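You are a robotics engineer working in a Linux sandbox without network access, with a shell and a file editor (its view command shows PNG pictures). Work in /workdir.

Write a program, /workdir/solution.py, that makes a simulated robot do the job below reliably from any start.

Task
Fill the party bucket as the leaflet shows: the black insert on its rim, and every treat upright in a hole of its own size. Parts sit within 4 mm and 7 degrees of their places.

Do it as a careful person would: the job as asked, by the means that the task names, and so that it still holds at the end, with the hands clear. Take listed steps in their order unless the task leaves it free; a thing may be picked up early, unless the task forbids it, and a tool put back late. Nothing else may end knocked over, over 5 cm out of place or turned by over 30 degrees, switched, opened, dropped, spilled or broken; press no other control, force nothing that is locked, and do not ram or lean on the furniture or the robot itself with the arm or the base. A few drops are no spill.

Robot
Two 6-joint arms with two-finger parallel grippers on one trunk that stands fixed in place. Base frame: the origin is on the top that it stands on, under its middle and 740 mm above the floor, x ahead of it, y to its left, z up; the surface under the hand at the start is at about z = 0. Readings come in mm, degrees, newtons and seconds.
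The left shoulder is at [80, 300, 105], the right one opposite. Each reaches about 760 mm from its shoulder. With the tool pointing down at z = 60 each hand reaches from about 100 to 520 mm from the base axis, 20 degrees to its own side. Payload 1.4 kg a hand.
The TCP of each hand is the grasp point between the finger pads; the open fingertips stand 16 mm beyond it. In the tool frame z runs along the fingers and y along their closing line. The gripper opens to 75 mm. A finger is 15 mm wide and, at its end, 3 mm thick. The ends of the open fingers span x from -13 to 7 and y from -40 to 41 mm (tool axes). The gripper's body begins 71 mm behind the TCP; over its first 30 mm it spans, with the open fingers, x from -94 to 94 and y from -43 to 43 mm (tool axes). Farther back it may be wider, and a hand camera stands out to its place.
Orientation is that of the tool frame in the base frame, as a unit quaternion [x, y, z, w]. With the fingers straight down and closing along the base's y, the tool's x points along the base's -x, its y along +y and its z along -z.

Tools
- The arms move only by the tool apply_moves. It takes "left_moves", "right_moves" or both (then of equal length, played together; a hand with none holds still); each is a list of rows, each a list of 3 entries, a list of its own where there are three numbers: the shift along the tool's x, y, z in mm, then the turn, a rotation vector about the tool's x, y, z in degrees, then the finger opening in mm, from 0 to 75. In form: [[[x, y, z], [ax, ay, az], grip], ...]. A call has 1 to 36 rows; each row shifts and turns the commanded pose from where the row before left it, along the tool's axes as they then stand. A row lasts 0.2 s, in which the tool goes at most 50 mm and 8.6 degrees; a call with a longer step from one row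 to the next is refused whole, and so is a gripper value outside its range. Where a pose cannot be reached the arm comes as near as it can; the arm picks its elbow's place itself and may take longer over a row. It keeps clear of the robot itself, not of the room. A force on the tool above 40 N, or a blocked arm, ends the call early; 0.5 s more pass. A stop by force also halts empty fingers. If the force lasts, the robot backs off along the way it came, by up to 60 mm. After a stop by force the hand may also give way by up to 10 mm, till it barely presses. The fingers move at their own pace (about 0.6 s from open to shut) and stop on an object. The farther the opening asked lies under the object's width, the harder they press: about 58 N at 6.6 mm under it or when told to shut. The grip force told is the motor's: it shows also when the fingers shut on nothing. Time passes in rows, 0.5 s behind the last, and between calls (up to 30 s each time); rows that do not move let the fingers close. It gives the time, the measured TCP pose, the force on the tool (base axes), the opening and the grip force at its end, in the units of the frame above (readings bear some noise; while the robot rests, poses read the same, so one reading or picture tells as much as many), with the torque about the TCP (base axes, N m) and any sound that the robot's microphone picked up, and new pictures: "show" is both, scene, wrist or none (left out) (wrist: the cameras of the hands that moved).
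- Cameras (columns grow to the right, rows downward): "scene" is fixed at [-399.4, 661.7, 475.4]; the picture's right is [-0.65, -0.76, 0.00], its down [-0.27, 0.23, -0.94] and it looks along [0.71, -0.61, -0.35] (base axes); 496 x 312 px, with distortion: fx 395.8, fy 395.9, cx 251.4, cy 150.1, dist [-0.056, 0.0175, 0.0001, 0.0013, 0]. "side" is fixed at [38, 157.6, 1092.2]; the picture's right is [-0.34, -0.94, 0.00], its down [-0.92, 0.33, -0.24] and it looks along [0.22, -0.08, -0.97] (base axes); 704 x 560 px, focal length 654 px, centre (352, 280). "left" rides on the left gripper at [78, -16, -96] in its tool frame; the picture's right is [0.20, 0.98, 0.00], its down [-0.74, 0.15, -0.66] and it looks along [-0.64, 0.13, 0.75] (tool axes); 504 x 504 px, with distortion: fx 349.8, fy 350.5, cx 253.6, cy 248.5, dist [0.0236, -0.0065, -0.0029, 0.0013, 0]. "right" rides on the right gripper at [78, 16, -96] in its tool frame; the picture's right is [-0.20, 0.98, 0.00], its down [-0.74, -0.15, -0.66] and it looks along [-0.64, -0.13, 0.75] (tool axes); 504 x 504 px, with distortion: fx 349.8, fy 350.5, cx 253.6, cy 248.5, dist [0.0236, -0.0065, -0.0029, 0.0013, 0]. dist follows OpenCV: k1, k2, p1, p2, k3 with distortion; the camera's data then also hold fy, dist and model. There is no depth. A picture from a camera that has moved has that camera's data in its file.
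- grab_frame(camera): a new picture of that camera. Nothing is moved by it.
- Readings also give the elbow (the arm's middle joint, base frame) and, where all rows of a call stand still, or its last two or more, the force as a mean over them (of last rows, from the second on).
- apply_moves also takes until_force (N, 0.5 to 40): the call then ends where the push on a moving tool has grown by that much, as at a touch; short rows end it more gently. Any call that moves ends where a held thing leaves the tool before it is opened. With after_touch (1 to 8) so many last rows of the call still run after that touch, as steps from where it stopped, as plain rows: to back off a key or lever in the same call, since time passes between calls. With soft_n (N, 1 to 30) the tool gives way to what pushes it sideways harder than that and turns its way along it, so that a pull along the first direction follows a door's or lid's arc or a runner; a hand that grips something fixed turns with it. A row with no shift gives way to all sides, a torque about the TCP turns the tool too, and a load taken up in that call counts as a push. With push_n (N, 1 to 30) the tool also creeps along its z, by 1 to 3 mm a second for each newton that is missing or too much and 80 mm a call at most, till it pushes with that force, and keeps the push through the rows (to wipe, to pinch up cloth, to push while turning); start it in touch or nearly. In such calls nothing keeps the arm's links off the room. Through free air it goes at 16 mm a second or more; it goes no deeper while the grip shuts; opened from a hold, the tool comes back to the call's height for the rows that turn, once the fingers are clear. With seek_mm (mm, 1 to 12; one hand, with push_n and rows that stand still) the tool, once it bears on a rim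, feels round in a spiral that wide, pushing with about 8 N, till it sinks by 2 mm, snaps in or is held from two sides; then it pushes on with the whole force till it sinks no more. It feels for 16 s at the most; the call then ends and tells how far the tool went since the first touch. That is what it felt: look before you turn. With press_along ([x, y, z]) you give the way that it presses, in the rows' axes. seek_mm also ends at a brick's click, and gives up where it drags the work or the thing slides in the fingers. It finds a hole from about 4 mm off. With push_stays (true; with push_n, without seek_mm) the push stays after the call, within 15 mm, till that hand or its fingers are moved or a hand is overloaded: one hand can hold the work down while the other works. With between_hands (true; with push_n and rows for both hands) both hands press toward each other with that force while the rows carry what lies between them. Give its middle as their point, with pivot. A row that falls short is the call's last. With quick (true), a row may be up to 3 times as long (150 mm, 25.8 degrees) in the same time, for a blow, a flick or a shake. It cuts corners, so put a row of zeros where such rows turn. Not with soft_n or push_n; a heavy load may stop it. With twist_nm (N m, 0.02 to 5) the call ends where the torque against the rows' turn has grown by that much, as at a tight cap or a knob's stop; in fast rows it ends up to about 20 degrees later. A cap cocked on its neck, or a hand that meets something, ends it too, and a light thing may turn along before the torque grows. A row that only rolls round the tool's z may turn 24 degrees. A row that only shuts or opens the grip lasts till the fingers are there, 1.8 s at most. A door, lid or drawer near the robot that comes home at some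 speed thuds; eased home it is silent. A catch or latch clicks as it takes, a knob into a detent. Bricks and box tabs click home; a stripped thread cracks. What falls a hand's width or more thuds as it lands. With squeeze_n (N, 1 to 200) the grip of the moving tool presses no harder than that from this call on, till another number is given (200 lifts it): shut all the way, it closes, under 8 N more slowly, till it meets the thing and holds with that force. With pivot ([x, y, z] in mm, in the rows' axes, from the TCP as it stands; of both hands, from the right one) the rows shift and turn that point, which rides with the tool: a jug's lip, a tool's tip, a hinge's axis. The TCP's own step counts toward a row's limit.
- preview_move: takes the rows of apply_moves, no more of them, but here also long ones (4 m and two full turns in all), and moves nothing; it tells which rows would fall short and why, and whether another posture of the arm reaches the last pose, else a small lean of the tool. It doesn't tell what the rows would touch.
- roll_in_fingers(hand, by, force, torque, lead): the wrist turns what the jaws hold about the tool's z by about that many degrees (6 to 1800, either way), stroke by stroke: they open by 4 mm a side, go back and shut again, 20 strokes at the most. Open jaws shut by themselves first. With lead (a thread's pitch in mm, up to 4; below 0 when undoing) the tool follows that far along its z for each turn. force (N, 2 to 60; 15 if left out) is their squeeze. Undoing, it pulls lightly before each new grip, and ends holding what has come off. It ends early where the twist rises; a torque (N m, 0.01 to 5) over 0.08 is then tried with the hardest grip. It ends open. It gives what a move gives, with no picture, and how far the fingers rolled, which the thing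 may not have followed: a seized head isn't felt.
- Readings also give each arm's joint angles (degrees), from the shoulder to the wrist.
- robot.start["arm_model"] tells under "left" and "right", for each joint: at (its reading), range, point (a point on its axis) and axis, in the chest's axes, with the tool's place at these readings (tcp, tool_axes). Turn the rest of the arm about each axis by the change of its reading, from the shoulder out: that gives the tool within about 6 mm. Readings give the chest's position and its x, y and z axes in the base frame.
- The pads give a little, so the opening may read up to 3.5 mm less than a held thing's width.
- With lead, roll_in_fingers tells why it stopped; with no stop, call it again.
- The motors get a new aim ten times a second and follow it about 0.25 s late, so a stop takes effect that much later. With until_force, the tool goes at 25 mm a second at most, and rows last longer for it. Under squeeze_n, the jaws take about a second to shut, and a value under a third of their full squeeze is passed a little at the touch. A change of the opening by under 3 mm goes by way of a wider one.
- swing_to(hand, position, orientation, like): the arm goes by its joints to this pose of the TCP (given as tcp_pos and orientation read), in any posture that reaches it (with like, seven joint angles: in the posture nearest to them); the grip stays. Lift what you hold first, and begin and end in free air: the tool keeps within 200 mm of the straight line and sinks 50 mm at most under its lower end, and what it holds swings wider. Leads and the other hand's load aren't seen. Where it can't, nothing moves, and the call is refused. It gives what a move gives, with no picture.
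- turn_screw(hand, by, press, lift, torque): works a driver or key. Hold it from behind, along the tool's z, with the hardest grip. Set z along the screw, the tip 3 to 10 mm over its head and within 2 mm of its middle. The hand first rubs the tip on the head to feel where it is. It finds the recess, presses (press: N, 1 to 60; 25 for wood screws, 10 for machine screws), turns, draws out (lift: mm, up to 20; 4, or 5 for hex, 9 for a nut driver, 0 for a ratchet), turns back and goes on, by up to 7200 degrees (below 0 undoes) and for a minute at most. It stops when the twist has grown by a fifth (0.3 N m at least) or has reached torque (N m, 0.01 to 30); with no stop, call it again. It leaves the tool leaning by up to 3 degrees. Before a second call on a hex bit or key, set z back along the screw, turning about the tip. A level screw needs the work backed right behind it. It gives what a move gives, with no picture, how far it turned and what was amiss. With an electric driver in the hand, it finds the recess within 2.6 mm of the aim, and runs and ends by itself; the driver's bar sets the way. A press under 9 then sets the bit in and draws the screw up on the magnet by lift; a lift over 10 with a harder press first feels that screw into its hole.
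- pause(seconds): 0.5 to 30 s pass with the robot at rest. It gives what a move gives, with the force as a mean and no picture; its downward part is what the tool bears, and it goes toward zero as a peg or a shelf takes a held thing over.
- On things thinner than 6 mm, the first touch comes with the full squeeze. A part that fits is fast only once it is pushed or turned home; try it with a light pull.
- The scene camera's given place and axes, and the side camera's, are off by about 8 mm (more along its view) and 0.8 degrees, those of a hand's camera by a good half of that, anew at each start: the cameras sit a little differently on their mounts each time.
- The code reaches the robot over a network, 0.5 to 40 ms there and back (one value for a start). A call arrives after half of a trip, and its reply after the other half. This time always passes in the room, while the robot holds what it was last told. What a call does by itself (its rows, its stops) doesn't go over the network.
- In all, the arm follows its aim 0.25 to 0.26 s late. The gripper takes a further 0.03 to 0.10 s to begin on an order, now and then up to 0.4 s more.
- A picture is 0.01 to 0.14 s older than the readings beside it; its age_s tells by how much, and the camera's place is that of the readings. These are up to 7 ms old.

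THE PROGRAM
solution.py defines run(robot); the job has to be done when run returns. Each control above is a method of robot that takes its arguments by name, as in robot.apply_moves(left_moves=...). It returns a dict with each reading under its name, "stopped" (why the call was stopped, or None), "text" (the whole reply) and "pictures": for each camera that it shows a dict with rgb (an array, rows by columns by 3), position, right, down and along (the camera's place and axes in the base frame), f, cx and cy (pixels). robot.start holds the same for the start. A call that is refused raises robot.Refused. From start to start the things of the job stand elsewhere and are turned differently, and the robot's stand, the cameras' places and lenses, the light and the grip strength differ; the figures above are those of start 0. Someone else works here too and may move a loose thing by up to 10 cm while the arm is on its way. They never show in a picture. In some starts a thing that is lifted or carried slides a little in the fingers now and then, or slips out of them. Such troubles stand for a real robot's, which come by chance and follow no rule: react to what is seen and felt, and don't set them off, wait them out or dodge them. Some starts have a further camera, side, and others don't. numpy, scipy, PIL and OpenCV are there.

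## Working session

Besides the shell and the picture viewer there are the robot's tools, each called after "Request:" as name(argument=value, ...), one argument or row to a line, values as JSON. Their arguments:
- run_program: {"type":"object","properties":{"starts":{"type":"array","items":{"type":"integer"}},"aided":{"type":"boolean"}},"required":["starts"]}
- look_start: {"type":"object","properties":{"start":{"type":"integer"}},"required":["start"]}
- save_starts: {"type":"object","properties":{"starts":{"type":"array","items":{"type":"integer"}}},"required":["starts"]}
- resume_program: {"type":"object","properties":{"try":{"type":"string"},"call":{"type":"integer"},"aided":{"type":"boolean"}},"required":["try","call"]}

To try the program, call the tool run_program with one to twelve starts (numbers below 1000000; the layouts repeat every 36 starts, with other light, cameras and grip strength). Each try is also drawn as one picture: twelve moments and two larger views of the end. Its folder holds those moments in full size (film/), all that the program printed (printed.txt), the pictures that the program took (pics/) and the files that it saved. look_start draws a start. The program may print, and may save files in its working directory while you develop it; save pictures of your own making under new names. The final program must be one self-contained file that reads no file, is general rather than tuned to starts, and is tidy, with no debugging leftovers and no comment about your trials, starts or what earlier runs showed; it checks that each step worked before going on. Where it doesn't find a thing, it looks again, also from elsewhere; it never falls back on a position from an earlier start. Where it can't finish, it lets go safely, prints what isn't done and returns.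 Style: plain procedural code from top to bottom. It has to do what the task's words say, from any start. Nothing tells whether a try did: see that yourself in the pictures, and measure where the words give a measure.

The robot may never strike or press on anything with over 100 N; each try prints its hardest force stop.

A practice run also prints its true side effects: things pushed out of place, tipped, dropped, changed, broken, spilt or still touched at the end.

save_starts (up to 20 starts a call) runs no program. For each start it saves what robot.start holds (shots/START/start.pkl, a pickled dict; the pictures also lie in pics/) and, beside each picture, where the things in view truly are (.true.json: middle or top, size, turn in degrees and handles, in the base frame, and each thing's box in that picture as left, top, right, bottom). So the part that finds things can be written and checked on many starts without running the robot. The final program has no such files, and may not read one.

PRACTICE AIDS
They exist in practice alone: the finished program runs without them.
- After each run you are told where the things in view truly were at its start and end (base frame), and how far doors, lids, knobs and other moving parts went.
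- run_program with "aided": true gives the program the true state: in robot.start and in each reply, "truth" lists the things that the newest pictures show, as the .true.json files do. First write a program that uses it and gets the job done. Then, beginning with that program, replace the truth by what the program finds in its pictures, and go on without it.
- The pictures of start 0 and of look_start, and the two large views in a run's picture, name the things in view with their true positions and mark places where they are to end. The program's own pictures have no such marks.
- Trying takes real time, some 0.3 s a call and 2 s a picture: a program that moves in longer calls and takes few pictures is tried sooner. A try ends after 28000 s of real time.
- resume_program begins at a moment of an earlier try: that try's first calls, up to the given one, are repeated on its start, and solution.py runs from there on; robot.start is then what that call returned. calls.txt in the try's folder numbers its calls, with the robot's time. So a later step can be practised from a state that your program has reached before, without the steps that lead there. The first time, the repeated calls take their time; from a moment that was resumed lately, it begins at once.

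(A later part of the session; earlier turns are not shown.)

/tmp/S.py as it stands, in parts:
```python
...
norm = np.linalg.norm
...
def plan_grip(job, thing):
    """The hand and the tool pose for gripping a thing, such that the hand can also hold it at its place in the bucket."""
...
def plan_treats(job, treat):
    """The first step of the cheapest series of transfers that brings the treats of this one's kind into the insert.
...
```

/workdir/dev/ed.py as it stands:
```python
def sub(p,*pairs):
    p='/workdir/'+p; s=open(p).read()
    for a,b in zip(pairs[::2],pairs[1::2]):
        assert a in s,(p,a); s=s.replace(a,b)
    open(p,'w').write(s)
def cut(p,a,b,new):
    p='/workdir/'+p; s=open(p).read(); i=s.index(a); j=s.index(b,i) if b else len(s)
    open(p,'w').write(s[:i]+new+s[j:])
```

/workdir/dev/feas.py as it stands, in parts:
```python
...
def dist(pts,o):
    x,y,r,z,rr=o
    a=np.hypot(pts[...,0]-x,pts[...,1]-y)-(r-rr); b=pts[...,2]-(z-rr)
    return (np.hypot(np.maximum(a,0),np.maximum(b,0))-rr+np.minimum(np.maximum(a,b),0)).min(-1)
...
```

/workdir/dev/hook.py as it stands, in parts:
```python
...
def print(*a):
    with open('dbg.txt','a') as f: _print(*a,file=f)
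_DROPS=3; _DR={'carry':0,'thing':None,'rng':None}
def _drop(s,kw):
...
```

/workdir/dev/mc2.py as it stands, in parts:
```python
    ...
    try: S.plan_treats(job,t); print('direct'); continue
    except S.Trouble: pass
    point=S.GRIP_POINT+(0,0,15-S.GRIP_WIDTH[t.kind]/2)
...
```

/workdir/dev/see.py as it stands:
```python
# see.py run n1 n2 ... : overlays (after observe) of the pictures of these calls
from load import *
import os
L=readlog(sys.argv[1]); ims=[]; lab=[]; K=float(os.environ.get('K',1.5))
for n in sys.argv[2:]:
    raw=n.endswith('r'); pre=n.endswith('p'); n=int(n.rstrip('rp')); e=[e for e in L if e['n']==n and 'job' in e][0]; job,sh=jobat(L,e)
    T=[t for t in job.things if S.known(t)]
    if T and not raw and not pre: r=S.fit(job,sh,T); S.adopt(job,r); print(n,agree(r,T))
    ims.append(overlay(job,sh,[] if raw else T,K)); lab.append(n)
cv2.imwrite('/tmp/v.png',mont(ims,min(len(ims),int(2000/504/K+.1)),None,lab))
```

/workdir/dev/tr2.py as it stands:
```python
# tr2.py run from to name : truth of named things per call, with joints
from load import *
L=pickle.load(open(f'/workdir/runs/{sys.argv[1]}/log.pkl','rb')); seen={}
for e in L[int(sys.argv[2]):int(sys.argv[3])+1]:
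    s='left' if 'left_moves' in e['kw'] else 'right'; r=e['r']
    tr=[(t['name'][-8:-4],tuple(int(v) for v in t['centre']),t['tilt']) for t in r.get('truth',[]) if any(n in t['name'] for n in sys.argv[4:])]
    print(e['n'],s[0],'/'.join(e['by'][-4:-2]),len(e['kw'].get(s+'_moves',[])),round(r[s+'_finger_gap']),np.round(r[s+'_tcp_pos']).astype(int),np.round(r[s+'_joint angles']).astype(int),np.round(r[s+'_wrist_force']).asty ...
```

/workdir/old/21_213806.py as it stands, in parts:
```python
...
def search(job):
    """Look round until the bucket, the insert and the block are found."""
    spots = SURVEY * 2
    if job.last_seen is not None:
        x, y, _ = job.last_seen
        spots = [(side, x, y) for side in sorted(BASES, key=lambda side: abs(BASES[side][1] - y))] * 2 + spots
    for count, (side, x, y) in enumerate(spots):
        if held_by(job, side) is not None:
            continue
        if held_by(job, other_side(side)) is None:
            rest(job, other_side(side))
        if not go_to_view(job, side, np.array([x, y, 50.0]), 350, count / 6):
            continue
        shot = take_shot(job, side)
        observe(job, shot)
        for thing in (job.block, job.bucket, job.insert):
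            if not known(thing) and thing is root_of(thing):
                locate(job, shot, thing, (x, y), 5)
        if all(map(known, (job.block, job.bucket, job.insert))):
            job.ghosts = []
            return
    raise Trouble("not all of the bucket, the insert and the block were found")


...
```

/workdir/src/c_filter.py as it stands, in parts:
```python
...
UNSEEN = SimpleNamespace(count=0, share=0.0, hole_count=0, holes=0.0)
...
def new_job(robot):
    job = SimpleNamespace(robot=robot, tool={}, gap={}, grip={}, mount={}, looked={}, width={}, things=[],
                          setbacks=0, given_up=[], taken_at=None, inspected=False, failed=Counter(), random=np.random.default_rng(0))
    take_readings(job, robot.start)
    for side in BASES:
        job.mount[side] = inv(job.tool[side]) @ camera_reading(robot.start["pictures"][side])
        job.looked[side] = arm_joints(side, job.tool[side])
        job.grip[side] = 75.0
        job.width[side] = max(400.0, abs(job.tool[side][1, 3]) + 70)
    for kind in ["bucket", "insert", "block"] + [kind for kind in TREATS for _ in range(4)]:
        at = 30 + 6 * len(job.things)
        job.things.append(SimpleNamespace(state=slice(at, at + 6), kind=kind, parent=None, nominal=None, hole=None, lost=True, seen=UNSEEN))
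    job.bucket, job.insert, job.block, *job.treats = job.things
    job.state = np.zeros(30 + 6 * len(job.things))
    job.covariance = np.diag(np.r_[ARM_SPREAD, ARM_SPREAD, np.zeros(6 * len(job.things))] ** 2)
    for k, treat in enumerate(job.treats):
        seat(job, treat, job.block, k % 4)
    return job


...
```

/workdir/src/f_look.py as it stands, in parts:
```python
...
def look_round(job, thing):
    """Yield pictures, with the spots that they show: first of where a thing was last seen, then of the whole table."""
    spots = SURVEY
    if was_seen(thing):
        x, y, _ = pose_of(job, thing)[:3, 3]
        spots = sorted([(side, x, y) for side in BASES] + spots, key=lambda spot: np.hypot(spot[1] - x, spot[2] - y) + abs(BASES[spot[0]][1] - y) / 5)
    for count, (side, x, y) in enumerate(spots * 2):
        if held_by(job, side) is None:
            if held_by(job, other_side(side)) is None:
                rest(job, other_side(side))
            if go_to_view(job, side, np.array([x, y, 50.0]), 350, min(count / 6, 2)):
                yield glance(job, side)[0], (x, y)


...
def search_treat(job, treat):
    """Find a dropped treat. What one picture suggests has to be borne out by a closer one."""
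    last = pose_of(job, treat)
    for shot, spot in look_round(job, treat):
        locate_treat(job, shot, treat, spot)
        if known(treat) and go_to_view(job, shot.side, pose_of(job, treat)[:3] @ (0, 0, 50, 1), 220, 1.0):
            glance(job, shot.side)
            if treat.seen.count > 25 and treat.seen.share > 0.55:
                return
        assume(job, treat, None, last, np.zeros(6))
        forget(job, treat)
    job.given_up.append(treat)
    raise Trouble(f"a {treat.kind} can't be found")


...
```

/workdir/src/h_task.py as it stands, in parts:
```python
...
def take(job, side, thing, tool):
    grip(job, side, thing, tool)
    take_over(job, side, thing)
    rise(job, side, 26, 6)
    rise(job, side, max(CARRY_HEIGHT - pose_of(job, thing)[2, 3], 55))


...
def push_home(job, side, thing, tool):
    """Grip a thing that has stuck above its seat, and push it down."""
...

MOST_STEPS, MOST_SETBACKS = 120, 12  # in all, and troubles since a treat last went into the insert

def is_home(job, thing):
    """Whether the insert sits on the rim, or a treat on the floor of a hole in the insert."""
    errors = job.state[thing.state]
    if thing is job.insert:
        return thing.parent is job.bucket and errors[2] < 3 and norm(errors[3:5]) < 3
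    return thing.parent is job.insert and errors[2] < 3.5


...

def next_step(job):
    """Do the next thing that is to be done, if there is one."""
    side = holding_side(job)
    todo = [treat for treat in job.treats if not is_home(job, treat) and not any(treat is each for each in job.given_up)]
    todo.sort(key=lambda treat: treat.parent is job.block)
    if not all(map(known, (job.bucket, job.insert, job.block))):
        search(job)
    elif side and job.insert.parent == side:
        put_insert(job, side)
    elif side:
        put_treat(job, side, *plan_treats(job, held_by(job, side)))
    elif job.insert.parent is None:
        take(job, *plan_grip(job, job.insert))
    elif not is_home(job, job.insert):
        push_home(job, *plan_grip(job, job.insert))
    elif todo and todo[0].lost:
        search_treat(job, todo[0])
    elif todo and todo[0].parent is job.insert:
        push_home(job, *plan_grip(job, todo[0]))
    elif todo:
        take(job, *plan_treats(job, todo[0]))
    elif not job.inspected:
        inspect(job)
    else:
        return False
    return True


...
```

```bash
cd /workdir/dev && export OMP_NUM_THREADS=1 OPENBLAS_NUM_THREADS=1; python - <<'E'
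from ed import *
sub('src/c_filter.py',"setbacks=0, given_up=[], taken_at","setbacks=0, taken_at","hole=None, lost=True, seen=UNSEEN))","hole=None, lost=True,\n                                          seen=UNSEEN, failures=0))")
sub('src/f_look.py',"    job.given_up.append(treat)\n","",
"enumerate(spots * 2):","enumerate(spots):",
"350, min(count / 6, 2)):","350, min(count / 6 + job.setbacks / 2, 2)):")
sub('src/h_task.py','''    todo = [treat for treat in job.treats if not is_home(job, treat) and not any(treat is each for each in job.given_up)]
    todo.sort(key=lambda treat: treat.parent is job.block)
''','''    todo = [treat for treat in job.treats if not is_home(job, treat) and treat.failures < MOST_FAILURES]
''','''    elif todo and todo[0].lost:
        search_treat(job, todo[0])
    elif todo and todo[0].parent is job.insert:
        push_home(job, *plan_grip(job, todo[0]))
    elif todo:
        take(job, *plan_treats(job, todo[0]))
''','''    elif todo:  # in the leaflet's order; a stray treat comes first, unless it has to wait till there is room
        fetch(job, min(todo, key=lambda treat: (treat.parent is not job.block and treat.failures > 2, treat.parent is job.block)))
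''','''def next_step(job):''','''def fetch(job, treat):
    """Go for a treat that isn't home, and count it against the treat if that fails."""
    treat.failures += 1
    if treat.lost:
        search_treat(job, treat)
    elif treat.parent is job.insert:
        push_home(job, *plan_grip(job, treat))
    else:
        take(job, *plan_treats(job, treat))
    treat.failures -= 1


def next_step(job):''',
"MOST_STEPS, MOST_SETBACKS = 120, 12  # in all, and troubles since a treat last went into the insert",
"MOST_STEPS, MOST_SETBACKS, MOST_FAILURES = 120, 12, 6  # in all, since a treat last went into the insert, with one treat")
E
cd ..; sed -i 's/^_DROPS=3/_DROPS=0/' dev/hook.py; sh build.sh; cd dev; (python kin.py 0 12 18 > /tmp/a.txt & python kin.py 33 3 21 > /tmp/b.txt; wait); cat /tmp/a.txt /tmp/b.txt
```

```text
0 12 calls 265 rows 1390 stops 3 slow 0.8 cpu 35 li25 ll30 ll40 rl40 ll35 ls30 ls30 ls25 ls40 lb25 rb35 lb35 lb40
12 12 calls 277 rows 1475 stops 3 slow 1.4 cpu 38 ri25 rl30 rl30 rl50 rl30 rs30 rs30 rs25 rs50 lb50 rb30 rb25 rb50
18 12 calls 268 rows 1439 stops 3 slow 1.5 cpu 38 ri25 rl35 rl30 rl50 rl25 rs30 rs25 rs30 rs40 rb35 rb25 rb35 rb35
33 12 calls 269 rows 1371 stops 3 slow 4.8 cpu 39 ri25 rl40 ll35 rl30 rl30 rs25 ls30 rs35 ls35 rb30 rb40 lb35 lb30
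3 12 calls 258 rows 1379 stops 2 slow 1.3 cpu 35 li25 ll30 rl40 ll30 ll30 ls30 ls25 ls35 ls30 lb25 lb40 rb40 lb30
21 12 calls 266 rows 1501 stops 3 slow 2.1 cpu 37 ri25 rl35 rl30 rl50 rl30 rs30 rs30 rs25 rs50 rb30 rb25 rb35 rb50
```

Request:
run_program(
  starts=[106,107,94,113,115,118,119,121,122,123,125,126],
  aided=false,
)

```text
start 106: the program ran to its end; ended at 1077 s after 564 calls; force stops 0; side effects: none; picture: runs/023_start106/film.png
truly, at the start (base frame, mm): party bucket middle [249.0, 127.0, 72.0], turned -172.0 degrees; treat insert middle [276.0, 401.0, 25.0], turned -48.0 degrees; sweet tube middle [172.0, -39.0, 45.0], turned 64.0 degrees; sweet tube middle [178.0, -96.0, 45.0], turned 101.0 degrees; sweet tube middle [184.0, -154.0, 45.0], turned 138.0 degrees; sweet tube middle [190.0, -212.0, 45.0], turned 175.0 degrees; bubble tube middle [108.0, -45.0, 43.0], turned -84.0 degrees; bubble tube middle [114.0, -103.0, 43.0], turned -47.0 degrees; bubble tube middle [120.0, -161.0, 43.0], turned -10.0 degrees; bubble tube middle [126.0, -218.0, 43.0], turned 27.0 degrees; pumpkin lollipop middle [235.0, -34.0, 54.0], turned -148.0 degrees; pumpkin lollipop middle [242.0, -91.0, 54.0], turned -111.0 degrees; pumpkin lollipop middle [249.0, -148.0, 54.0], turned -74.0 degrees; pumpkin lollipop middle [255.0, -205.0, 54.0], turned -37.0 degrees; leaflet middle [548.0, 334.0, 133.0], turned -90.0 degrees; ball of twine middle [245.0, -310.0, 36.0], turned -96.0 degrees
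truly, at the end (base frame, mm): party bucket middle [247.0, 128.0, 72.0], turned -171.0 degrees; treat insert middle [246.0, 128.0, 144.0], turned -118.0 degrees; sweet tube middle [298.0, 100.0, 163.0], turned 97.0 degrees; sweet tube middle [217.0, 75.0, 163.0], turned 111.0 degrees; sweet tube middle [193.0, 156.0, 163.0], turned 178.0 degrees; sweet tube middle [274.0, 180.0, 163.0], turned -167.0 degrees; bubble tube middle [263.0, 68.0, 161.0], turned -66.0 degrees; bubble tube middle [228.0, 187.0, 161.0], turned -21.0 degrees; bubble tube middle [186.0, 110.0, 161.0], turned 8.0 degrees; bubble tube middle [305.0, 145.0, 161.0], turned 61.0 degrees; pumpkin lollipop middle [272.0, 136.0, 173.0], turned -124.0 degrees; pumpkin lollipop middle [255.0, 101.0, 173.0], turned -86.0 degrees; pumpkin lollipop middle [239.0, 155.0, 173.0], turned -42.0 degrees; pumpkin lollipop middle [219.0, 121.0, 173.0], turned -42.0 degrees; ball of twine middle [245.0, -310.0, 36.0], turned -96.0 degrees; leaflet middle [548.0, 334.0, 133.0], turned -90.0 degrees

start 107: the program ran to its end; ended at 824 s after 473 calls; force stops 0; side effects: none; picture: runs/023_start107/film.png
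truly, at the start (base frame, mm): party bucket middle [266.0, 121.0, 72.0], turned -174.0 degrees; treat insert middle [239.0, 338.0, 25.0], turned -100.0 degrees; sweet tube middle [279.0, -34.0, 45.0], turned 56.0 degrees; sweet tube middle [277.0, -92.0, 45.0], turned 93.0 degrees; sweet tube middle [275.0, -150.0, 45.0], turned 130.0 degrees; sweet tube middle [273.0, -208.0, 45.0], turned 167.0 degrees; bubble tube middle [215.0, -32.0, 43.0], turned -92.0 degrees; bubble tube middle [213.0, -90.0, 43.0], turned -55.0 degrees; bubble tube middle [211.0, -148.0, 43.0], turned -18.0 degrees; bubble tube middle [209.0, -206.0, 43.0], turned 19.0 degrees; pumpkin lollipop middle [342.0, -38.0, 54.0], turned -156.0 degrees; pumpkin lollipop middle [342.0, -96.0, 54.0], turned -119.0 degrees; pumpkin lollipop middle [340.0, -153.0, 54.0], turned -82.0 degrees; pumpkin lollipop middle [339.0, -210.0, 54.0], turned -45.0 degrees; ball of twine middle [262.0, -324.0, 36.0], turned -119.0 degrees; treat block middle [276.0, -121.0, 13.0], turned -92.0 degrees
truly, at the end (base frame, mm): party bucket middle [266.0, 121.0, 72.0], turned -174.0 degrees; treat insert middle [265.0, 121.0, 144.0], turned -173.0 degrees; sweet tube middle [205.0, 113.0, 163.0], turned 50.0 degrees; sweet tube middle [324.0, 129.0, 163.0], turned 110.0 degrees; sweet tube middle [257.0, 181.0, 163.0], turned 162.0 degrees; sweet tube middle [272.0, 61.0, 163.0], turned -154.0 degrees; bubble tube middle [315.0, 83.0, 161.0], turned -67.0 degrees; bubble tube middle [303.0, 170.0, 161.0], turned -24.0 degrees; bubble tube middle [216.0, 159.0, 161.0], turned -2.0 degrees; bubble tube middle [227.0, 72.0, 161.0], turned -9.0 degrees; pumpkin lollipop middle [288.0, 103.0, 173.0], turned -170.0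 degrees; pumpkin lollipop middle [281.0, 142.0, 173.0], turned -77.0 degrees; pumpkin lollipop middle [242.0, 139.0, 173.0], turned -103.0 degrees; pumpkin lollipop middle [248.0, 97.0, 173.0], turned 2.0 degrees; ball of twine middle [262.0, -324.0, 36.0], turned -119.0 degrees; treat block middle [276.0, -121.0, 13.0], turned -92.0 degrees

start 94: the simulator could not run this start; take another

start 113: the program ran to its end; ended at 868 s after 521 calls; force stops 0; side effects: none; picture: runs/023_start113/film.png
truly, at the start (base frame, mm): party bucket middle [271.0, 119.0, 72.0], turned -163.0 degrees; treat insert middle [334.0, 400.0, 25.0], turned -90.0 degrees; sweet tube middle [191.0, -39.0, 45.0], turned 51.0 degrees; sweet tube middle [184.0, -96.0, 45.0], turned 88.0 degrees; sweet tube middle [177.0, -154.0, 45.0], turned 125.0 degrees; sweet tube middle [170.0, -211.0, 45.0], turned 162.0 degrees; bubble tube middle [128.0, -31.0, 43.0], turned -97.0 degrees; bubble tube middle [121.0, -88.0, 43.0], turned -60.0 degrees; bubble tube middle [113.0, -146.0, 43.0], turned -23.0 degrees; bubble tube middle [106.0, -203.0, 43.0], turned 14.0 degrees; pumpkin lollipop middle [254.0, -48.0, 54.0], turned -161.0 degrees; pumpkin lollipop middle [248.0, -106.0, 54.0], turned -124.0 degrees; pumpkin lollipop middle [242.0, -163.0, 54.0], turned -87.0 degrees; pumpkin lollipop middle [235.0, -219.0, 54.0], turned -50.0 degrees; ball of twine middle [285.0, -359.0, 36.0], turned -106.0 degrees; leaflet middle [612.0, 366.0, 133.0], turned -87.0 degrees
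truly, at the end (base frame, mm): party bucket middle [272.0, 120.0, 72.0], turned -164.0 degrees; treat insert middle [272.0, 121.0, 144.0], turned -156.0 degrees; sweet tube middle [327.0, 145.0, 163.0], turned 90.0 degrees; sweet tube middle [296.0, 66.0, 163.0], turned 96.0 degrees; sweet tube middle [217.0, 97.0, 163.0], turned 155.0 degrees; sweet tube middle [248.0, 175.0, 163.0], turned -175.0 degrees; bubble tube middle [249.0, 63.0, 161.0], turned -165.0 degrees; bubble tube middle [330.0, 98.0, 161.0], turned 6.0 degrees; bubble tube middle [215.0, 143.0, 161.0], turned 30.0 degrees; bubble tube middle [294.0, 178.0, 161.0], turned 30.0 degrees; pumpkin lollipop middle [262.0, 94.0, 173.0], turned -145.0 degrees; pumpkin lollipop middle [299.0, 108.0, 173.0], turned -117.0 degrees; pumpkin lollipop middle [247.0, 131.0, 173.0], turned -64.0 degrees; pumpkin lollipop middle [285.0, 148.0, 173.0], turned 18.0 degrees; ball of twine middle [285.0, -359.0, 36.0], turned -106.0 degrees; treat block middle [180.0, -125.0, 13.0], turned -97.0 degrees

start 115: the program ran to its end; ended at 767 s after 491 calls; force stops 0; side effects: none; picture: runs/023_start115/film.png
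truly, at the start (base frame, mm): party bucket middle [263.0, 122.0, 72.0], turned -180.0 degrees; treat insert middle [249.0, 364.0, 25.0], turned -63.0 degrees; sweet tube middle [279.0, -39.0, 45.0], turned 77.0 degrees; sweet tube middle [298.0, -94.0, 45.0], turned 114.0 degrees; sweet tube middle [317.0, -149.0, 45.0], turned 151.0 degrees; sweet tube middle [336.0, -204.0, 45.0], turned -172.0 degrees; bubble tube middle [218.0, -61.0, 43.0], turned -71.0 degrees; bubble tube middle [237.0, -115.0, 43.0], turned -34.0 degrees; bubble tube middle [257.0, -170.0, 43.0], turned 3.0 degrees; bubble tube middle [276.0, -225.0, 43.0], turned 40.0 degrees; pumpkin lollipop middle [339.0, -20.0, 54.0], turned -135.0 degrees; pumpkin lollipop middle [360.0, -74.0, 54.0], turned -98.0 degrees; pumpkin lollipop middle [379.0, -128.0, 54.0], turned -61.0 degrees; pumpkin lollipop middle [398.0, -181.0, 54.0], turned -24.0 degrees; ball of twine middle [317.0, -328.0, 36.0], turned -62.0 degrees; treat block middle [307.0, -122.0, 13.0], turned -71.0 degrees
truly, at the end (base frame, mm): party bucket middle [262.0, 121.0, 72.0], turned 179.0 degrees; treat insert middle [260.0, 121.0, 144.0], turned -142.0 degrees; sweet tube middle [297.0, 74.0, 163.0], turned 66.0 degrees; sweet tube middle [223.0, 168.0, 163.0], turned 132.0 degrees; sweet tube middle [307.0, 158.0, 163.0], turned 139.0 degrees; sweet tube middle [212.0, 84.0, 163.0], turned -108.0 degrees; bubble tube middle [199.0, 129.0, 161.0], turned -23.0 degrees; bubble tube middle [322.0, 113.0, 161.0], turned 14.0 degrees; bubble tube middle [268.0, 182.0, 161.0], turned -10.0 degrees; bubble tube middle [252.0, 59.0, 161.0], turned 59.0 degrees; pumpkin lollipop middle [234.0, 125.0, 173.0], turned -169.0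 degrees; pumpkin lollipop middle [291.0, 118.0, 173.0], turned -94.0 degrees; pumpkin lollipop middle [265.0, 148.0, 173.0], turned -42.0 degrees; pumpkin lollipop middle [257.0, 90.0, 173.0], turned 17.0 degrees; ball of twine middle [317.0, -328.0, 36.0], turned -62.0 degrees; treat block middle [307.0, -122.0, 13.0], turned -71.0 degrees

start 118: the program ran to its end; ended at 875 s after 547 calls; force stops 0; side effects: none; picture: runs/023_start118/film.png
truly, at the start (base frame, mm): party bucket middle [241.0, 76.0, 72.0], turned 149.0 degrees; treat insert middle [258.0, 378.0, 25.0], turned -78.0 degrees; sweet tube middle [263.0, -43.0, 45.0], turned 64.0 degrees; sweet tube middle [269.0, -101.0, 45.0], turned 101.0 degrees; sweet tube middle [274.0, -159.0, 45.0], turned 138.0 degrees; sweet tube middle [280.0, -217.0, 45.0], turned 175.0 degrees; bubble tube middle [199.0, -50.0, 43.0], turned -84.0 degrees; bubble tube middle [205.0, -107.0, 43.0], turned -47.0 degrees; bubble tube middle [210.0, -165.0, 43.0], turned -10.0 degrees; bubble tube middle [216.0, -223.0, 43.0], turned 27.0 degrees; pumpkin lollipop middle [327.0, -39.0, 54.0], turned -148.0 degrees; pumpkin lollipop middle [333.0, -97.0, 54.0], turned -111.0 degrees; pumpkin lollipop middle [340.0, -153.0, 54.0], turned -75.0 degrees; pumpkin lollipop middle [345.0, -210.0, 54.0], turned -38.0 degrees; leaflet middle [547.0, 233.0, 133.0], turned -98.0 degrees; ball of twine middle [232.0, -313.0, 36.0], turned -87.0 degrees
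truly, at the end (base frame, mm): party bucket middle [240.0, 75.0, 72.0], turned 149.0 degrees; treat insert middle [239.0, 75.0, 144.0], turned -123.0 degrees; sweet tube middle [189.0, 107.0, 163.0], turned 70.0 degrees; sweet tube middle [290.0, 43.0, 163.0], turned 115.0 degrees; sweet tube middle [271.0, 125.0, 163.0], turned 144.0 degrees; sweet tube middle [206.0, 24.0, 163.0], turned -164.0 degrees; bubble tube middle [252.0, 14.0, 161.0], turned -123.0 degrees; bubble tube middle [300.0, 88.0, 161.0], turned 18.0 degrees; bubble tube middle [226.0, 135.0, 161.0], turned -4.0 degrees; bubble tube middle [179.0, 62.0, 161.0], turned 85.0 degrees; pumpkin lollipop middle [212.0, 67.0, 173.0], turned -105.0 degrees; pumpkin lollipop middle [235.0, 103.0, 173.0], turned -127.0 degrees; pumpkin lollipop middle [246.0, 48.0, 173.0], turned -76.0 degrees; pumpkin lollipop middle [269.0, 82.0, 173.0], turned 4.0 degrees; ball of twine middle [232.0, -313.0, 36.0], turned -87.0 degrees; leaflet middle [547.0, 233.0, 133.0], turned -98.0 degrees

start 119: the program ran to its end; ended at 888 s after 509 calls; force stops 0; side effects: none; picture: runs/023_start119/film.png
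truly, at the start (base frame, mm): party bucket middle [305.0, 136.0, 72.0], turned -157.0 degrees; treat insert middle [304.0, 385.0, 25.0], turned -77.0 degrees; sweet tube middle [353.0, -27.0, 45.0], turned 52.0 degrees; sweet tube middle [348.0, -84.0, 45.0], turned 89.0 degrees; sweet tube middle [342.0, -142.0, 45.0], turned 126.0 degrees; sweet tube middle [336.0, -200.0, 45.0], turned 163.0 degrees; bubble tube middle [289.0, -20.0, 43.0], turned -96.0 degrees; bubble tube middle [284.0, -78.0, 43.0], turned -59.0 degrees; bubble tube middle [278.0, -136.0, 43.0], turned -22.0 degrees; bubble tube middle [273.0, -194.0, 43.0], turned 15.0 degrees; pumpkin lollipop middle [416.0, -34.0, 54.0], turned -160.0 degrees; pumpkin lollipop middle [412.0, -92.0, 54.0], turned -123.0 degrees; pumpkin lollipop middle [407.0, -149.0, 54.0], turned -86.0 degrees; pumpkin lollipop middle [402.0, -206.0, 54.0], turned -49.0 degrees; ball of twine middle [335.0, -286.0, 36.0], turned -93.0 degrees; leaflet middle [594.0, 329.0, 133.0], turned -99.0 degrees
truly, at the end (base frame, mm): party bucket middle [304.0, 136.0, 72.0], turned -158.0 degrees; treat insert middle [304.0, 136.0, 144.0], turned -138.0 degrees; sweet tube middle [349.0, 176.0, 163.0], turned 71.0 degrees; sweet tube middle [344.0, 91.0, 163.0], turned 92.0 degrees; sweet tube middle [264.0, 181.0, 163.0], turned 151.0 degrees; sweet tube middle [260.0, 95.0, 163.0], turned -156.0 degrees; bubble tube middle [301.0, 74.0, 161.0], turned -63.0 degrees; bubble tube middle [366.0, 132.0, 161.0], turned 3.0 degrees; bubble tube middle [242.0, 139.0, 161.0], turned 33.0 degrees; bubble tube middle [307.0, 198.0, 161.0], turned 10.0 degrees; pumpkin lollipop middle [303.0, 165.0, 173.0], turned -172.0 degrees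; pumpkin lollipop middle [300.0, 106.0, 173.0], turned -112.0 degrees; pumpkin lollipop middle [332.0, 132.0, 173.0], turned -67.0 degrees; pumpkin lollipop middle [273.0, 136.0, 173.0], turned 1.0 degrees; ball of twine middle [335.0, -286.0, 36.0], turned -93.0 degrees; treat block middle [345.0, -113.0, 13.0], turned -95.0 degrees

start 121: the program ran to its end; ended at 813 s after 471 calls; force stops 0; side effects: none; picture: runs/023_start121/film.png
truly, at the start (base frame, mm): party bucket middle [310.0, 120.0, 72.0], turned -180.0 degrees; treat insert middle [247.0, 345.0, 25.0], turned -104.0 degrees; sweet tube middle [394.0, -35.0, 45.0], turned 45.0 degrees; sweet tube middle [381.0, -91.0, 45.0], turned 82.0 degrees; sweet tube middle [368.0, -148.0, 45.0], turned 119.0 degrees; sweet tube middle [355.0, -204.0, 45.0], turned 156.0 degrees; bubble tube middle [332.0, -20.0, 43.0], turned -103.0 degrees; bubble tube middle [319.0, -77.0, 43.0], turned -66.0 degrees; bubble tube middle [305.0, -133.0, 43.0], turned -29.0 degrees; bubble tube middle [292.0, -190.0, 43.0], turned 8.0 degrees; pumpkin lollipop middle [456.0, -51.0, 54.0], turned -167.0 degrees; pumpkin lollipop middle [444.0, -107.0, 54.0], turned -130.0 degrees; pumpkin lollipop middle [432.0, -163.0, 54.0], turned -93.0 degrees; pumpkin lollipop middle [419.0, -219.0, 54.0], turned -56.0 degrees; ball of twine middle [328.0, -353.0, 36.0], turned -108.0 degrees; leaflet middle [554.0, 329.0, 133.0], turned -100.0 degrees
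truly, at the end (base frame, mm): party bucket middle [309.0, 119.0, 72.0], turned 179.0 degrees; treat insert middle [308.0, 118.0, 144.0], turned -180.0 degrees; sweet tube middle [368.0, 119.0, 163.0], turned 74.0 degrees; sweet tube middle [248.0, 118.0, 163.0], turned 88.0 degrees; sweet tube middle [308.0, 178.0, 163.0], turned 140.0 degrees; sweet tube middle [308.0, 58.0, 163.0], turned -152.0 degrees; bubble tube middle [264.0, 74.0, 161.0], turned -97.0 degrees; bubble tube middle [352.0, 74.0, 161.0], turned -60.0 degrees; bubble tube middle [264.0, 162.0, 161.0], turned -10.0 degrees; bubble tube middle [352.0, 162.0, 161.0], turned 22.0 degrees; pumpkin lollipop middle [328.0, 97.0, 173.0], turned 169.0 degrees; pumpkin lollipop middle [327.0, 138.0, 173.0], turned -110.0 degrees; pumpkin lollipop middle [290.0, 98.0, 173.0], turned -49.0 degrees; pumpkin lollipop middle [289.0, 140.0, 173.0], turned -5.0 degrees; ball of twine middle [328.0, -353.0, 36.0], turned -108.0 degrees; leaflet middle [554.0, 329.0, 133.0], turned -100.0 degrees

start 122: the program ran to its end; ended at 857 s after 501 calls; force stops 0; side effects: none; picture: runs/023_start122/film.png
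truly, at the start (base frame, mm): party bucket middle [295.0, 125.0, 72.0], turned 180.0 degrees; treat insert middle [250.0, 319.0, 25.0], turned -91.0 degrees; sweet tube middle [259.0, -17.0, 45.0], turned 68.0 degrees; sweet tube middle [270.0, -74.0, 45.0], turned 105.0 degrees; sweet tube middle [280.0, -131.0, 45.0], turned 142.0 degrees; sweet tube middle [290.0, -188.0, 45.0], turned 179.0 degrees; bubble tube middle [196.0, -28.0, 43.0], turned -80.0 degrees; bubble tube middle [207.0, -85.0, 43.0], turned -43.0 degrees; bubble tube middle [217.0, -142.0, 43.0], turned -6.0 degrees; bubble tube middle [227.0, -199.0, 43.0], turned 31.0 degrees; pumpkin lollipop middle [322.0, -7.0, 54.0], turned -144.0 degrees; pumpkin lollipop middle [334.0, -64.0, 54.0], turned -107.0 degrees; pumpkin lollipop middle [345.0, -120.0, 54.0], turned -70.0 degrees; pumpkin lollipop middle [355.0, -176.0, 54.0], turned -33.0 degrees; leaflet middle [545.0, 258.0, 133.0], turned -96.0 degrees; ball of twine middle [264.0, -317.0, 36.0], turned -90.0 degrees
truly, at the end (base frame, mm): party bucket middle [294.0, 124.0, 72.0], turned 178.0 degrees; treat insert middle [293.0, 122.0, 144.0], turned -149.0 degrees; sweet tube middle [344.0, 153.0, 163.0], turned 52.0 degrees; sweet tube middle [262.0, 174.0, 163.0], turned 110.0 degrees; sweet tube middle [323.0, 71.0, 163.0], turned 147.0 degrees; sweet tube middle [241.0, 92.0, 163.0], turned 169.0 degrees; bubble tube middle [277.0, 63.0, 161.0], turned -30.0 degrees; bubble tube middle [234.0, 138.0, 161.0], turned 6.0 degrees; bubble tube middle [353.0, 107.0, 161.0], turned 44.0 degrees; bubble tube middle [308.0, 183.0, 161.0], turned 19.0 degrees; pumpkin lollipop middle [286.0, 94.0, 173.0], turned -153.0 degrees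; pumpkin lollipop middle [323.0, 117.0, 173.0], turned -99.0 degrees; pumpkin lollipop middle [302.0, 151.0, 173.0], turned -43.0 degrees; pumpkin lollipop middle [267.0, 130.0, 173.0], turned 2.0 degrees; ball of twine middle [264.0, -317.0, 36.0], turned -90.0 degrees; leaflet middle [545.0, 258.0, 133.0], turned -96.0 degrees

start 123: the program ran to its end; ended at 783 s after 458 calls; force stops 0; side effects: none; picture: runs/023_start123/film.png
truly, at the start (base frame, mm): party bucket middle [307.0, -105.0, 72.0], turned 169.0 degrees; treat insert middle [177.0, 132.0, 25.0], turned -81.0 degrees; sweet tube middle [328.0, -257.0, 45.0], turned 58.0 degrees; sweet tube middle [328.0, -315.0, 45.0], turned 95.0 degrees; sweet tube middle [328.0, -373.0, 45.0], turned 132.0 degrees; sweet tube middle [327.0, -431.0, 45.0], turned 169.0 degrees; bubble tube middle [264.0, -257.0, 43.0], turned -90.0 degrees; bubble tube middle [264.0, -315.0, 43.0], turned -53.0 degrees; bubble tube middle [264.0, -373.0, 43.0], turned -16.0 degrees; bubble tube middle [263.0, -431.0, 43.0], turned 21.0 degrees; pumpkin lollipop middle [390.0, -259.0, 54.0], turned -154.0 degrees; pumpkin lollipop middle [393.0, -317.0, 54.0], turned -117.0 degrees; pumpkin lollipop middle [393.0, -374.0, 54.0], turned -80.0 degrees; pumpkin lollipop middle [393.0, -431.0, 54.0], turned -43.0 degrees; long leg middle [369.0, 406.0, 37.0], turned -90.0 degrees; long leg middle [323.0, 406.0, 37.0], turned -90.0 degrees
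truly, at the end (base frame, mm): party bucket middle [307.0, -106.0, 72.0], turned 169.0 degrees; treat insert middle [306.0, -105.0, 144.0], turned -99.0 degrees; sweet tube middle [365.0, -113.0, 163.0], turned 102.0 degrees; sweet tube middle [247.0, -95.0, 163.0], turned 139.0 degrees; sweet tube middle [297.0, -164.0, 163.0], turned 177.0 degrees; sweet tube middle [315.0, -46.0, 163.0], turned -140.0 degrees; bubble tube middle [269.0, -55.0, 161.0], turned -107.0 degrees; bubble tube middle [256.0, -142.0, 161.0], turned -62.0 degrees; bubble tube middle [357.0, -68.0, 161.0], turned 65.0 degrees; bubble tube middle [343.0, -155.0, 161.0], turned 96.0 degrees; pumpkin lollipop middle [322.0, -127.0, 173.0], turned -127.0 degrees; pumpkin lollipop middle [288.0, -81.0, 173.0], turned -73.0 degrees; pumpkin lollipop middle [283.0, -122.0, 173.0], turned -7.0 degrees; pumpkin lollipop middle [330.0, -88.0, 173.0], turned -22.0 degrees; long leg middle [323.0, 406.0, 37.0], turned -90.0 degrees; short leg middle [277.0, 414.0, 35.0], turned -90.0 degrees

start 125: the program ran to its end; ended at 956 s after 518 calls; force stops 0; side effects: none; picture: runs/023_start125/film.png
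truly, at the start (base frame, mm): party bucket middle [276.0, -185.0, 72.0], turned 172.0 degrees; treat insert middle [211.0, 60.0, 25.0], turned -45.0 degrees; sweet tube middle [294.0, -335.0, 45.0], turned 53.0 degrees; sweet tube middle [289.0, -393.0, 45.0], turned 90.0 degrees; sweet tube middle [284.0, -451.0, 45.0], turned 127.0 degrees; sweet tube middle [280.0, -509.0, 45.0], turned 164.0 degrees; bubble tube middle [230.0, -330.0, 43.0], turned -95.0 degrees; bubble tube middle [225.0, -388.0, 43.0], turned -58.0 degrees; bubble tube middle [221.0, -446.0, 43.0], turned -21.0 degrees; bubble tube middle [216.0, -503.0, 43.0], turned 16.0 degrees; pumpkin lollipop middle [357.0, -342.0, 54.0], turned -159.0 degrees; pumpkin lollipop middle [354.0, -400.0, 54.0], turned -122.0 degrees; pumpkin lollipop middle [350.0, -457.0, 54.0], turned -85.0 degrees; pumpkin lollipop middle [345.0, -514.0, 54.0], turned -48.0 degrees; long leg middle [369.0, 306.0, 37.0], turned -90.0 degrees; long leg middle [323.0, 306.0, 37.0], turned -90.0 degrees
truly, at the end (base frame, mm): party bucket middle [275.0, -184.0, 72.0], turned 172.0 degrees; treat insert middle [274.0, -183.0, 144.0], turned -90.0 degrees; sweet tube middle [274.0, -123.0, 163.0], turned 102.0 degrees; sweet tube middle [334.0, -184.0, 163.0], turned 115.0 degrees; sweet tube middle [214.0, -183.0, 163.0], turned -155.0 degrees; sweet tube middle [274.0, -243.0, 163.0], turned -131.0 degrees; bubble tube middle [231.0, -139.0, 161.0], turned -83.0 degrees; bubble tube middle [318.0, -140.0, 161.0], turned -16.0 degrees; bubble tube middle [318.0, -227.0, 161.0], turned 21.0 degrees; bubble tube middle [230.0, -226.0, 161.0], turned 119.0 degrees; pumpkin lollipop middle [256.0, -162.0, 173.0], turned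 -102.0 degrees; pumpkin lollipop middle [252.0, -204.0, 173.0], turned -88.0 degrees; pumpkin lollipop middle [294.0, -202.0, 173.0], turned -37.0 degrees; pumpkin lollipop middle [295.0, -165.0, 173.0], turned 31.0 degrees; long leg middle [323.0, 306.0, 37.0], turned -90.0 degrees; short leg middle [277.0, 314.0, 35.0], turned -90.0 degrees

start 126: the program ran to its end; ended at 807 s after 498 calls; force stops 0; side effects: none; picture: runs/023_start126/film.png
truly, at the start (base frame, mm): party bucket middle [293.0, -175.0, 72.0], turned 153.0 degrees; treat insert middle [192.0, 54.0, 25.0], turned -79.0 degrees; sweet tube middle [406.0, -331.0, 45.0], turned 42.0 degrees; sweet tube middle [390.0, -387.0, 45.0], turned 79.0 degrees; sweet tube middle [375.0, -443.0, 45.0], turned 116.0 degrees; sweet tube middle [359.0, -499.0, 45.0], turned 153.0 degrees; bubble tube middle [313.0, -426.0, 43.0], turned -32.0 degrees; bubble tube middle [298.0, -482.0, 43.0], turned 5.0 degrees; pumpkin lollipop middle [467.0, -350.0, 54.0], turned -170.0 degrees; pumpkin lollipop middle [453.0, -406.0, 54.0], turned -133.0 degrees; pumpkin lollipop middle [438.0, -461.0, 54.0], turned -96.0 degrees; pumpkin lollipop middle [423.0, -516.0, 54.0], turned -59.0 degrees; long leg middle [369.0, 306.0, 37.0], turned -90.0 degrees; long leg middle [323.0, 306.0, 37.0], turned -90.0 degrees; ball of twine middle [297.0, -656.0, 36.0], turned -72.0 degrees; short leg middle [277.0, 314.0, 35.0], turned -90.0 degrees
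truly, at the end (base frame, mm): party bucket middle [292.0, -176.0, 72.0], turned 152.0 degrees; treat insert middle [291.0, -177.0, 144.0], turned -75.0 degrees; sweet tube middle [307.0, -235.0, 163.0], turned 103.0 degrees; sweet tube middle [349.0, -161.0, 163.0], turned 110.0 degrees; sweet tube middle [276.0, -118.0, 163.0], turned -168.0 degrees; sweet tube middle [234.0, -193.0, 163.0], turned -154.0 degrees; bubble tube middle [345.0, -208.0, 161.0], turned -135.0 degrees; bubble tube middle [260.0, -231.0, 161.0], turned -1.0 degrees; bubble tube middle [322.0, -123.0, 161.0], turned 51.0 degrees; bubble tube middle [238.0, -146.0, 161.0], turned 96.0 degrees; pumpkin lollipop middle [305.0, -154.0, 173.0], turned -132.0 degrees; pumpkin lollipop middle [315.0, -192.0, 173.0], turned -94.0 degrees; pumpkin lollipop middle [276.0, -201.0, 173.0], turned -51.0 degrees; pumpkin lollipop middle [268.0, -162.0, 173.0], turned 33.0 degrees; short leg middle [277.0, 314.0, 35.0], turned -90.0 degrees; long leg middle [323.0, 306.0, 37.0], turned -90.0 degrees
```

```bash
cd /workdir/dev && for d in ../runs/023_*; do echo "== $(basename $d) $(grep "Trouble\|STOP\|push_home\|search_treat\|put_back\|calls" $d/dbg.txt 2>/dev/null | sed 's/  */ /g; s/Trouble: //' | cut -c1-70 | uniq -c | sed 's/^ *1 //; s/^ *//' | tr '\n' '|')"; done; grep -h REFIT ../runs/023_*/dbg.txt | wc -l;  grep REFIT ../runs/023_*/dbg.txt | sed 's/.*start//; s/.dbg.txt//' | tr -d '[]' | awk '{n=NF; x=$(n-7);y=$(n-6);z=$(n-5); if (x*x+y*y+z*z>16) print}'
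```

```text
== 023_start106 [467] t=776 search_treat lollipop|a lollipop can't be found.|[509] t=908 search_treat lollipop|a lollipop can't be found.|[556] t=1052 search_treat lollipop|calls 564 t 1076.8 real 1396 cpu 267|
== 023_start107 calls 473 t 824.4 real 1188 cpu 204|
== 023_start113 the block isn't where it was.|the bubble tube didn't enter its hole.|calls 521 t 867.8 real 1252 cpu 199|
== 023_start115 the bubble tube didn't enter its hole.|calls 491 t 766.6 real 1099 cpu 172|
== 023_start118 2 the lollipop didn't enter its hole.|the right hand fell short of its goal.|the lollipop didn't enter its hole.|calls 547 t 874.6 real 1280 cpu 197|
== 023_start119 2 the lollipop didn't enter its hole.|the bubble tube didn't enter its hole.|calls 509 t 888.0 real 1275 cpu 218|
== 023_start121 calls 471 t 813.2 real 1226 cpu 210|
== 023_start122 the bubble tube hasn't stayed in its hole.|[434] t=701 search_treat bubble tube|calls 501 t 857.0 real 1268 cpu 214|
== 023_start123 the insert isn't seen over the bucket.|calls 458 t 783.4 real 1146 cpu 189|
== 023_start125 [457] t=781 search_treat lollipop|a lollipop can't be found.|[501] t=909 search_treat lollipop|calls 518 t 956.1 real 1268 cpu 233|
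== 023_start126 3 the insert isn't seen over the bucket.|calls 498 t 806.9 real 1104 cpu 165|
20
107:  REFIT 58 lollipop -6.42  0.16  0.49 0.12 3.43 0.23 0 0.0
118:  REFIT 154 lollipop 4.19 1.02 0.04  1.19 -2.5   0.13 28 0.89
125:  REFIT 59 lollipop -9.55  5.24 -1.27 4.01 8.42 0.13 76 0.91
125:  REFIT 63 lollipop 11.08 -1.94  2.92 -1.78 -9.53  0.59 75 0.75
125:  REFIT 171 lollipop -0.35  4.72  0.48  3.13 -0.22 -0.52 72 0.69
126:  REFIT 190 lollipop  1.67  3.72 -0.32 2.82 0.26 0.18 79 0.86
```

```bash
cd /workdir/dev && export OMP_NUM_THREADS=1 OPENBLAS_NUM_THREADS=1; cat > dist.py <<'E'
# dist.py run... : jumps of the bucket, insert or block while not held (aided runs)
import pickle,sys,numpy as np
for run in sys.argv[1:]:
    try: L=pickle.load(open(f'/workdir/runs/{run}/log.pkl','rb'))
    except Exception: continue
    last={}; out=[]
    for e in L:
        r=e['r']
        for t in r.get('truth',[]):
            if any(n in t['name'] for n in('party bucket','insert','block','twine')):
                c=np.array(t['centre']); n=t['name']
                if n in last and np.linalg.norm((c-last[n])[:2])>15 and abs(c[2]-last[n][2])<2 and c[2]<80: out.append(f"{n[-6:]} n={e['n']} t={r['t']:.0f} {last[n][:2]}->{c[:2]} by {e.get('by',[''])[-4:-2]}")
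                last[n]=c
    print(run,out)
E
python dist.py $(cd ../runs; ls -d 018_* 019_* 020_* 021_* 022_*) | grep -v "\[\]$" | cut -c1-260
```

```text
018_start0 ["bucket n=4 t=9 [310. 128.]->[362. 119.] by ['go_to_view', 'travel']"]
019_start1 ["bucket n=4 t=9 [335. 130.]->[301. 123.] by ['go_to_view', 'travel']", "bucket n=5 t=10 [301. 123.]->[246. 112.] by ['g', 'search']"]
019_start12 ["insert n=15 t=33 [198. 139.]->[168.  98.] by ['take', 'settle']", "insert n=16 t=34 [168.  98.]->[150.  74.] by ['take', 'settle']"]
019_start9 ["insert n=15 t=34 [320. 381.]->[259. 408.] by ['take', 'travel']", "insert n=16 t=35 [259. 408.]->[240. 416.] by ['take', 'look']"]
022_start12 ["bucket n=105 t=168 [289. -75.]->[302. -64.] by ['step_back', 'rise']"]
022_start33 ["bucket n=100 t=237 [217. -94.]->[ 229. -106.] by ['grip', 'travel']", "bucket n=105 t=248 [ 231. -110.]->[ 237. -134.] by ['grip', 'travel']"]
022_start6 ["bucket n=134 t=289 [301. 139.]->[437. 106.] by ['grip', 'travel']"]
```

```bash
cd /workdir/dev && export OMP_NUM_THREADS=1 OPENBLAS_NUM_THREADS=1; python dist.py $(cd ../runs; ls -d 00* 01[0-7]*) | cut -c1-200; python tr2.py 019_start1 1 8 bucket | cut -c1-160;  python tr2.py 022_start1 1 8 bucket | cut -c1-160; ls ../runs/022_start1 ../runs/019_start1; head -5 ../runs/019_start1/calls.txt | cut -c1-200
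```

```text
1 l run/run 4 75 [395 296 194] [ 0 11  0 76 77 90  0] [0 0 0] [('y bu', (335, 130, 72), 0)]
2 r run/run 4 75 [ 398 -297  194] [ 0 11  0 76 77 90  0] [ 2 -1  1] []
3 r rest/travel 8 75 [ 290 -301  371] [ -1 -31   0  83  67  89   0] [ 0 -1  0] []
4 l go_to_view/travel 13 75 [250 237 207] [ 10 -26   0 106  80  68 -62] [2 0 2] [('y bu', (301, 123, 72), 0)]
5 l g/search 1 75 [250 237 207] [ 10 -26   0 106  80  68 -62] [1 1 1] [('y bu', (246, 112, 72), 0)]
6 l rest/travel 15 75 [290 305 362] [ -1 -31   0  84  68  90  -1] [ 0 -1  0] []
7 r go_to_view/travel 10 75 [ 195 -208  199] [  0 -38   0 118  77  62  21] [-1  1  1] []
8 r g/search 1 75 [ 195 -207  199] [  0 -38   0 118  77  62  21] [0 1 0] []
1 l attempt/get_ready 4 75 [395 296 195] [ 0 10  0 77 76 90  0] [ 0  0 -1] [('y bu', (335, 130, 72), 0)]
2 r attempt/get_ready 4 75 [ 398 -298  193] [ 0 12  0 76 77 90  1] [4 0 2] []
3 r rest/travel 8 75 [ 288 -302  371] [ -1 -31   0  83  67  89  -1] [ 1  2 -1] []
4 l go_to_view/travel 13 75 [250 237 206] [ 10 -25   0 106  80  67 -62] [2 2 3] []
5 l look_round/glance 1 75 [250 237 206] [ 10 -25   0 106  80  67 -62] [1 0 1] []
6 l rest/travel 15 75 [290 303 367] [ -1 -31   0  84  67  90   0] [-1  0  2] []
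7 r go_to_view/travel 10 75 [ 195 -207  199] [  0 -37   0 118  77  61  20] [2 0 0] []
8 r look_round/glance 1 75 [ 195 -207  199] [  0 -37   0 118  77  61  20] [2 0 0] []
../runs/019_start1:
calls.txt
dbg.txt
film
film.png
log.pkl
pics
printed.txt
solution.py

../runs/022_start1:
calls.txt
dbg.txt
film
film.png
log.pkl
pics
printed.txt
solution.py
1 1.9 s apply_moves
2 3.6 s apply_moves
3 5.8 s apply_moves
4 9.3 s apply_moves
5 10.0 s apply_movesTraceback (most recent call last):
  File "/workdir/dev/dist.py", line 12, in <module>
    if n in last and np.linalg.norm((c-last[n])[:2])>15 and abs(c[2]-last[n][2])<2 and c[2]<80: out.append(f"{n[-6:]} n={e['n']} t={r['t']:.0f} {last[n][:2]}->{c[:2]} by {e.get('by',[''])[-4:-2]}")
                                                                                                                         ~^^^^^
KeyError: 'n'
```

```bash
cd /workdir/dev && export OMP_NUM_THREADS=1 OPENBLAS_NUM_THREADS=1; grep -A14 -m1 inspect ../runs/023_start106/dbg.txt | cut -c1-140; grep -A10 -m1 inspect ../runs/023_start125/dbg.txt | cut -c1-140; n=$(grep -A6 -m1 inspect ../runs/023_start106/dbg.txt | grep " fit " | sed 's/^ *\[\([0-9]*\).*/\1/' | uniq | head -2); K=1.9 python see.py 023_start106 $n
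```

```text
[460] t=743 inspect
  [464] l fit ins209:1.00/0.39 lol51:0.24 blo9:1.00 s=3.5
  [464] l fit ins210:1.00/0.40 lol50:0.24 s=3.4
  [464] l fit ins211:0.11/0.25 lol51:0.12 lol49:0.27 lol42:0.31 lol41:0.27 swe53:0.25 swe51:0.14 swe43:0.14 swe55:0.35 bub18:0.28 bub10:0.40
  [464] l fit ins201:0.99/0.49 lol38:0.08 lol39:0.08 lol45:0.07 s=5.1
  [464] l fit ins212:0.99/0.47 lol49:0.24 lol45:0.24 s=5.2
  [464] l fit ins213:1.00/0.40 lol50:0.24 s=3.6
  [464] l fit ins209:0.99/0.43 lol36:0.25 lol47:0.36 lol38:0.26 lol45:0.18 s=6.0
  [467] r fit buc93:0.99 ins141:0.93/0.72 s=2.8
[467] t=776 search_treat lollipop
  [470] l fit buc163:0.96 ins66:0.90/0.88 blo28:0.96 s=2.7
  [470] l fit buc163:0.96 ins67:0.90/0.89 s=2.5
  [470] l fit blo28:0.96 s=1.2
  [470] l fit blo29:0.31 s=0.8
  [470] l fit  s=0.0
[451] t=765 inspect
  [454] l fit buc44:1.00 ins122:0.96/0.83 lol25:0.36 blo37:0.84 s=2.1
  [454] l fit buc44:1.00 ins122:0.96/0.85 lol25:0.36 s=1.8
  [454] l fit blo37:0.84 s=1.1
  [454] l fit blo35:0.49 s=0.7
  [457] r fit buc38:1.00 ins163:0.97/0.63 lol47:0.26 blo35:0.97 s=3.4
  [457] r fit buc38:1.00 ins163:0.97/0.62 lol47:0.26 s=3.3
  [457] r fit blo36:0.97 s=1.0
  [457] r fit blo36:0.97 s=0.8
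[457] t=781 search_treat lollipop
  [460] r fit buc179:0.85 ins66:1.00/0.35 lol8:0.38 blo81:1.00 s=2.5
464 ins213:1.00/0.41 blo9:1.00 lol51:0.22 lol49:0.98 lol42:0.95 lol41:1.00 swe53:0.74 swe51:0.88 swe45:0.84 swe54:0.80 bub19:0.74 bub11:0.64 bub53:0.94 bub51:0.82 s=3.4
```

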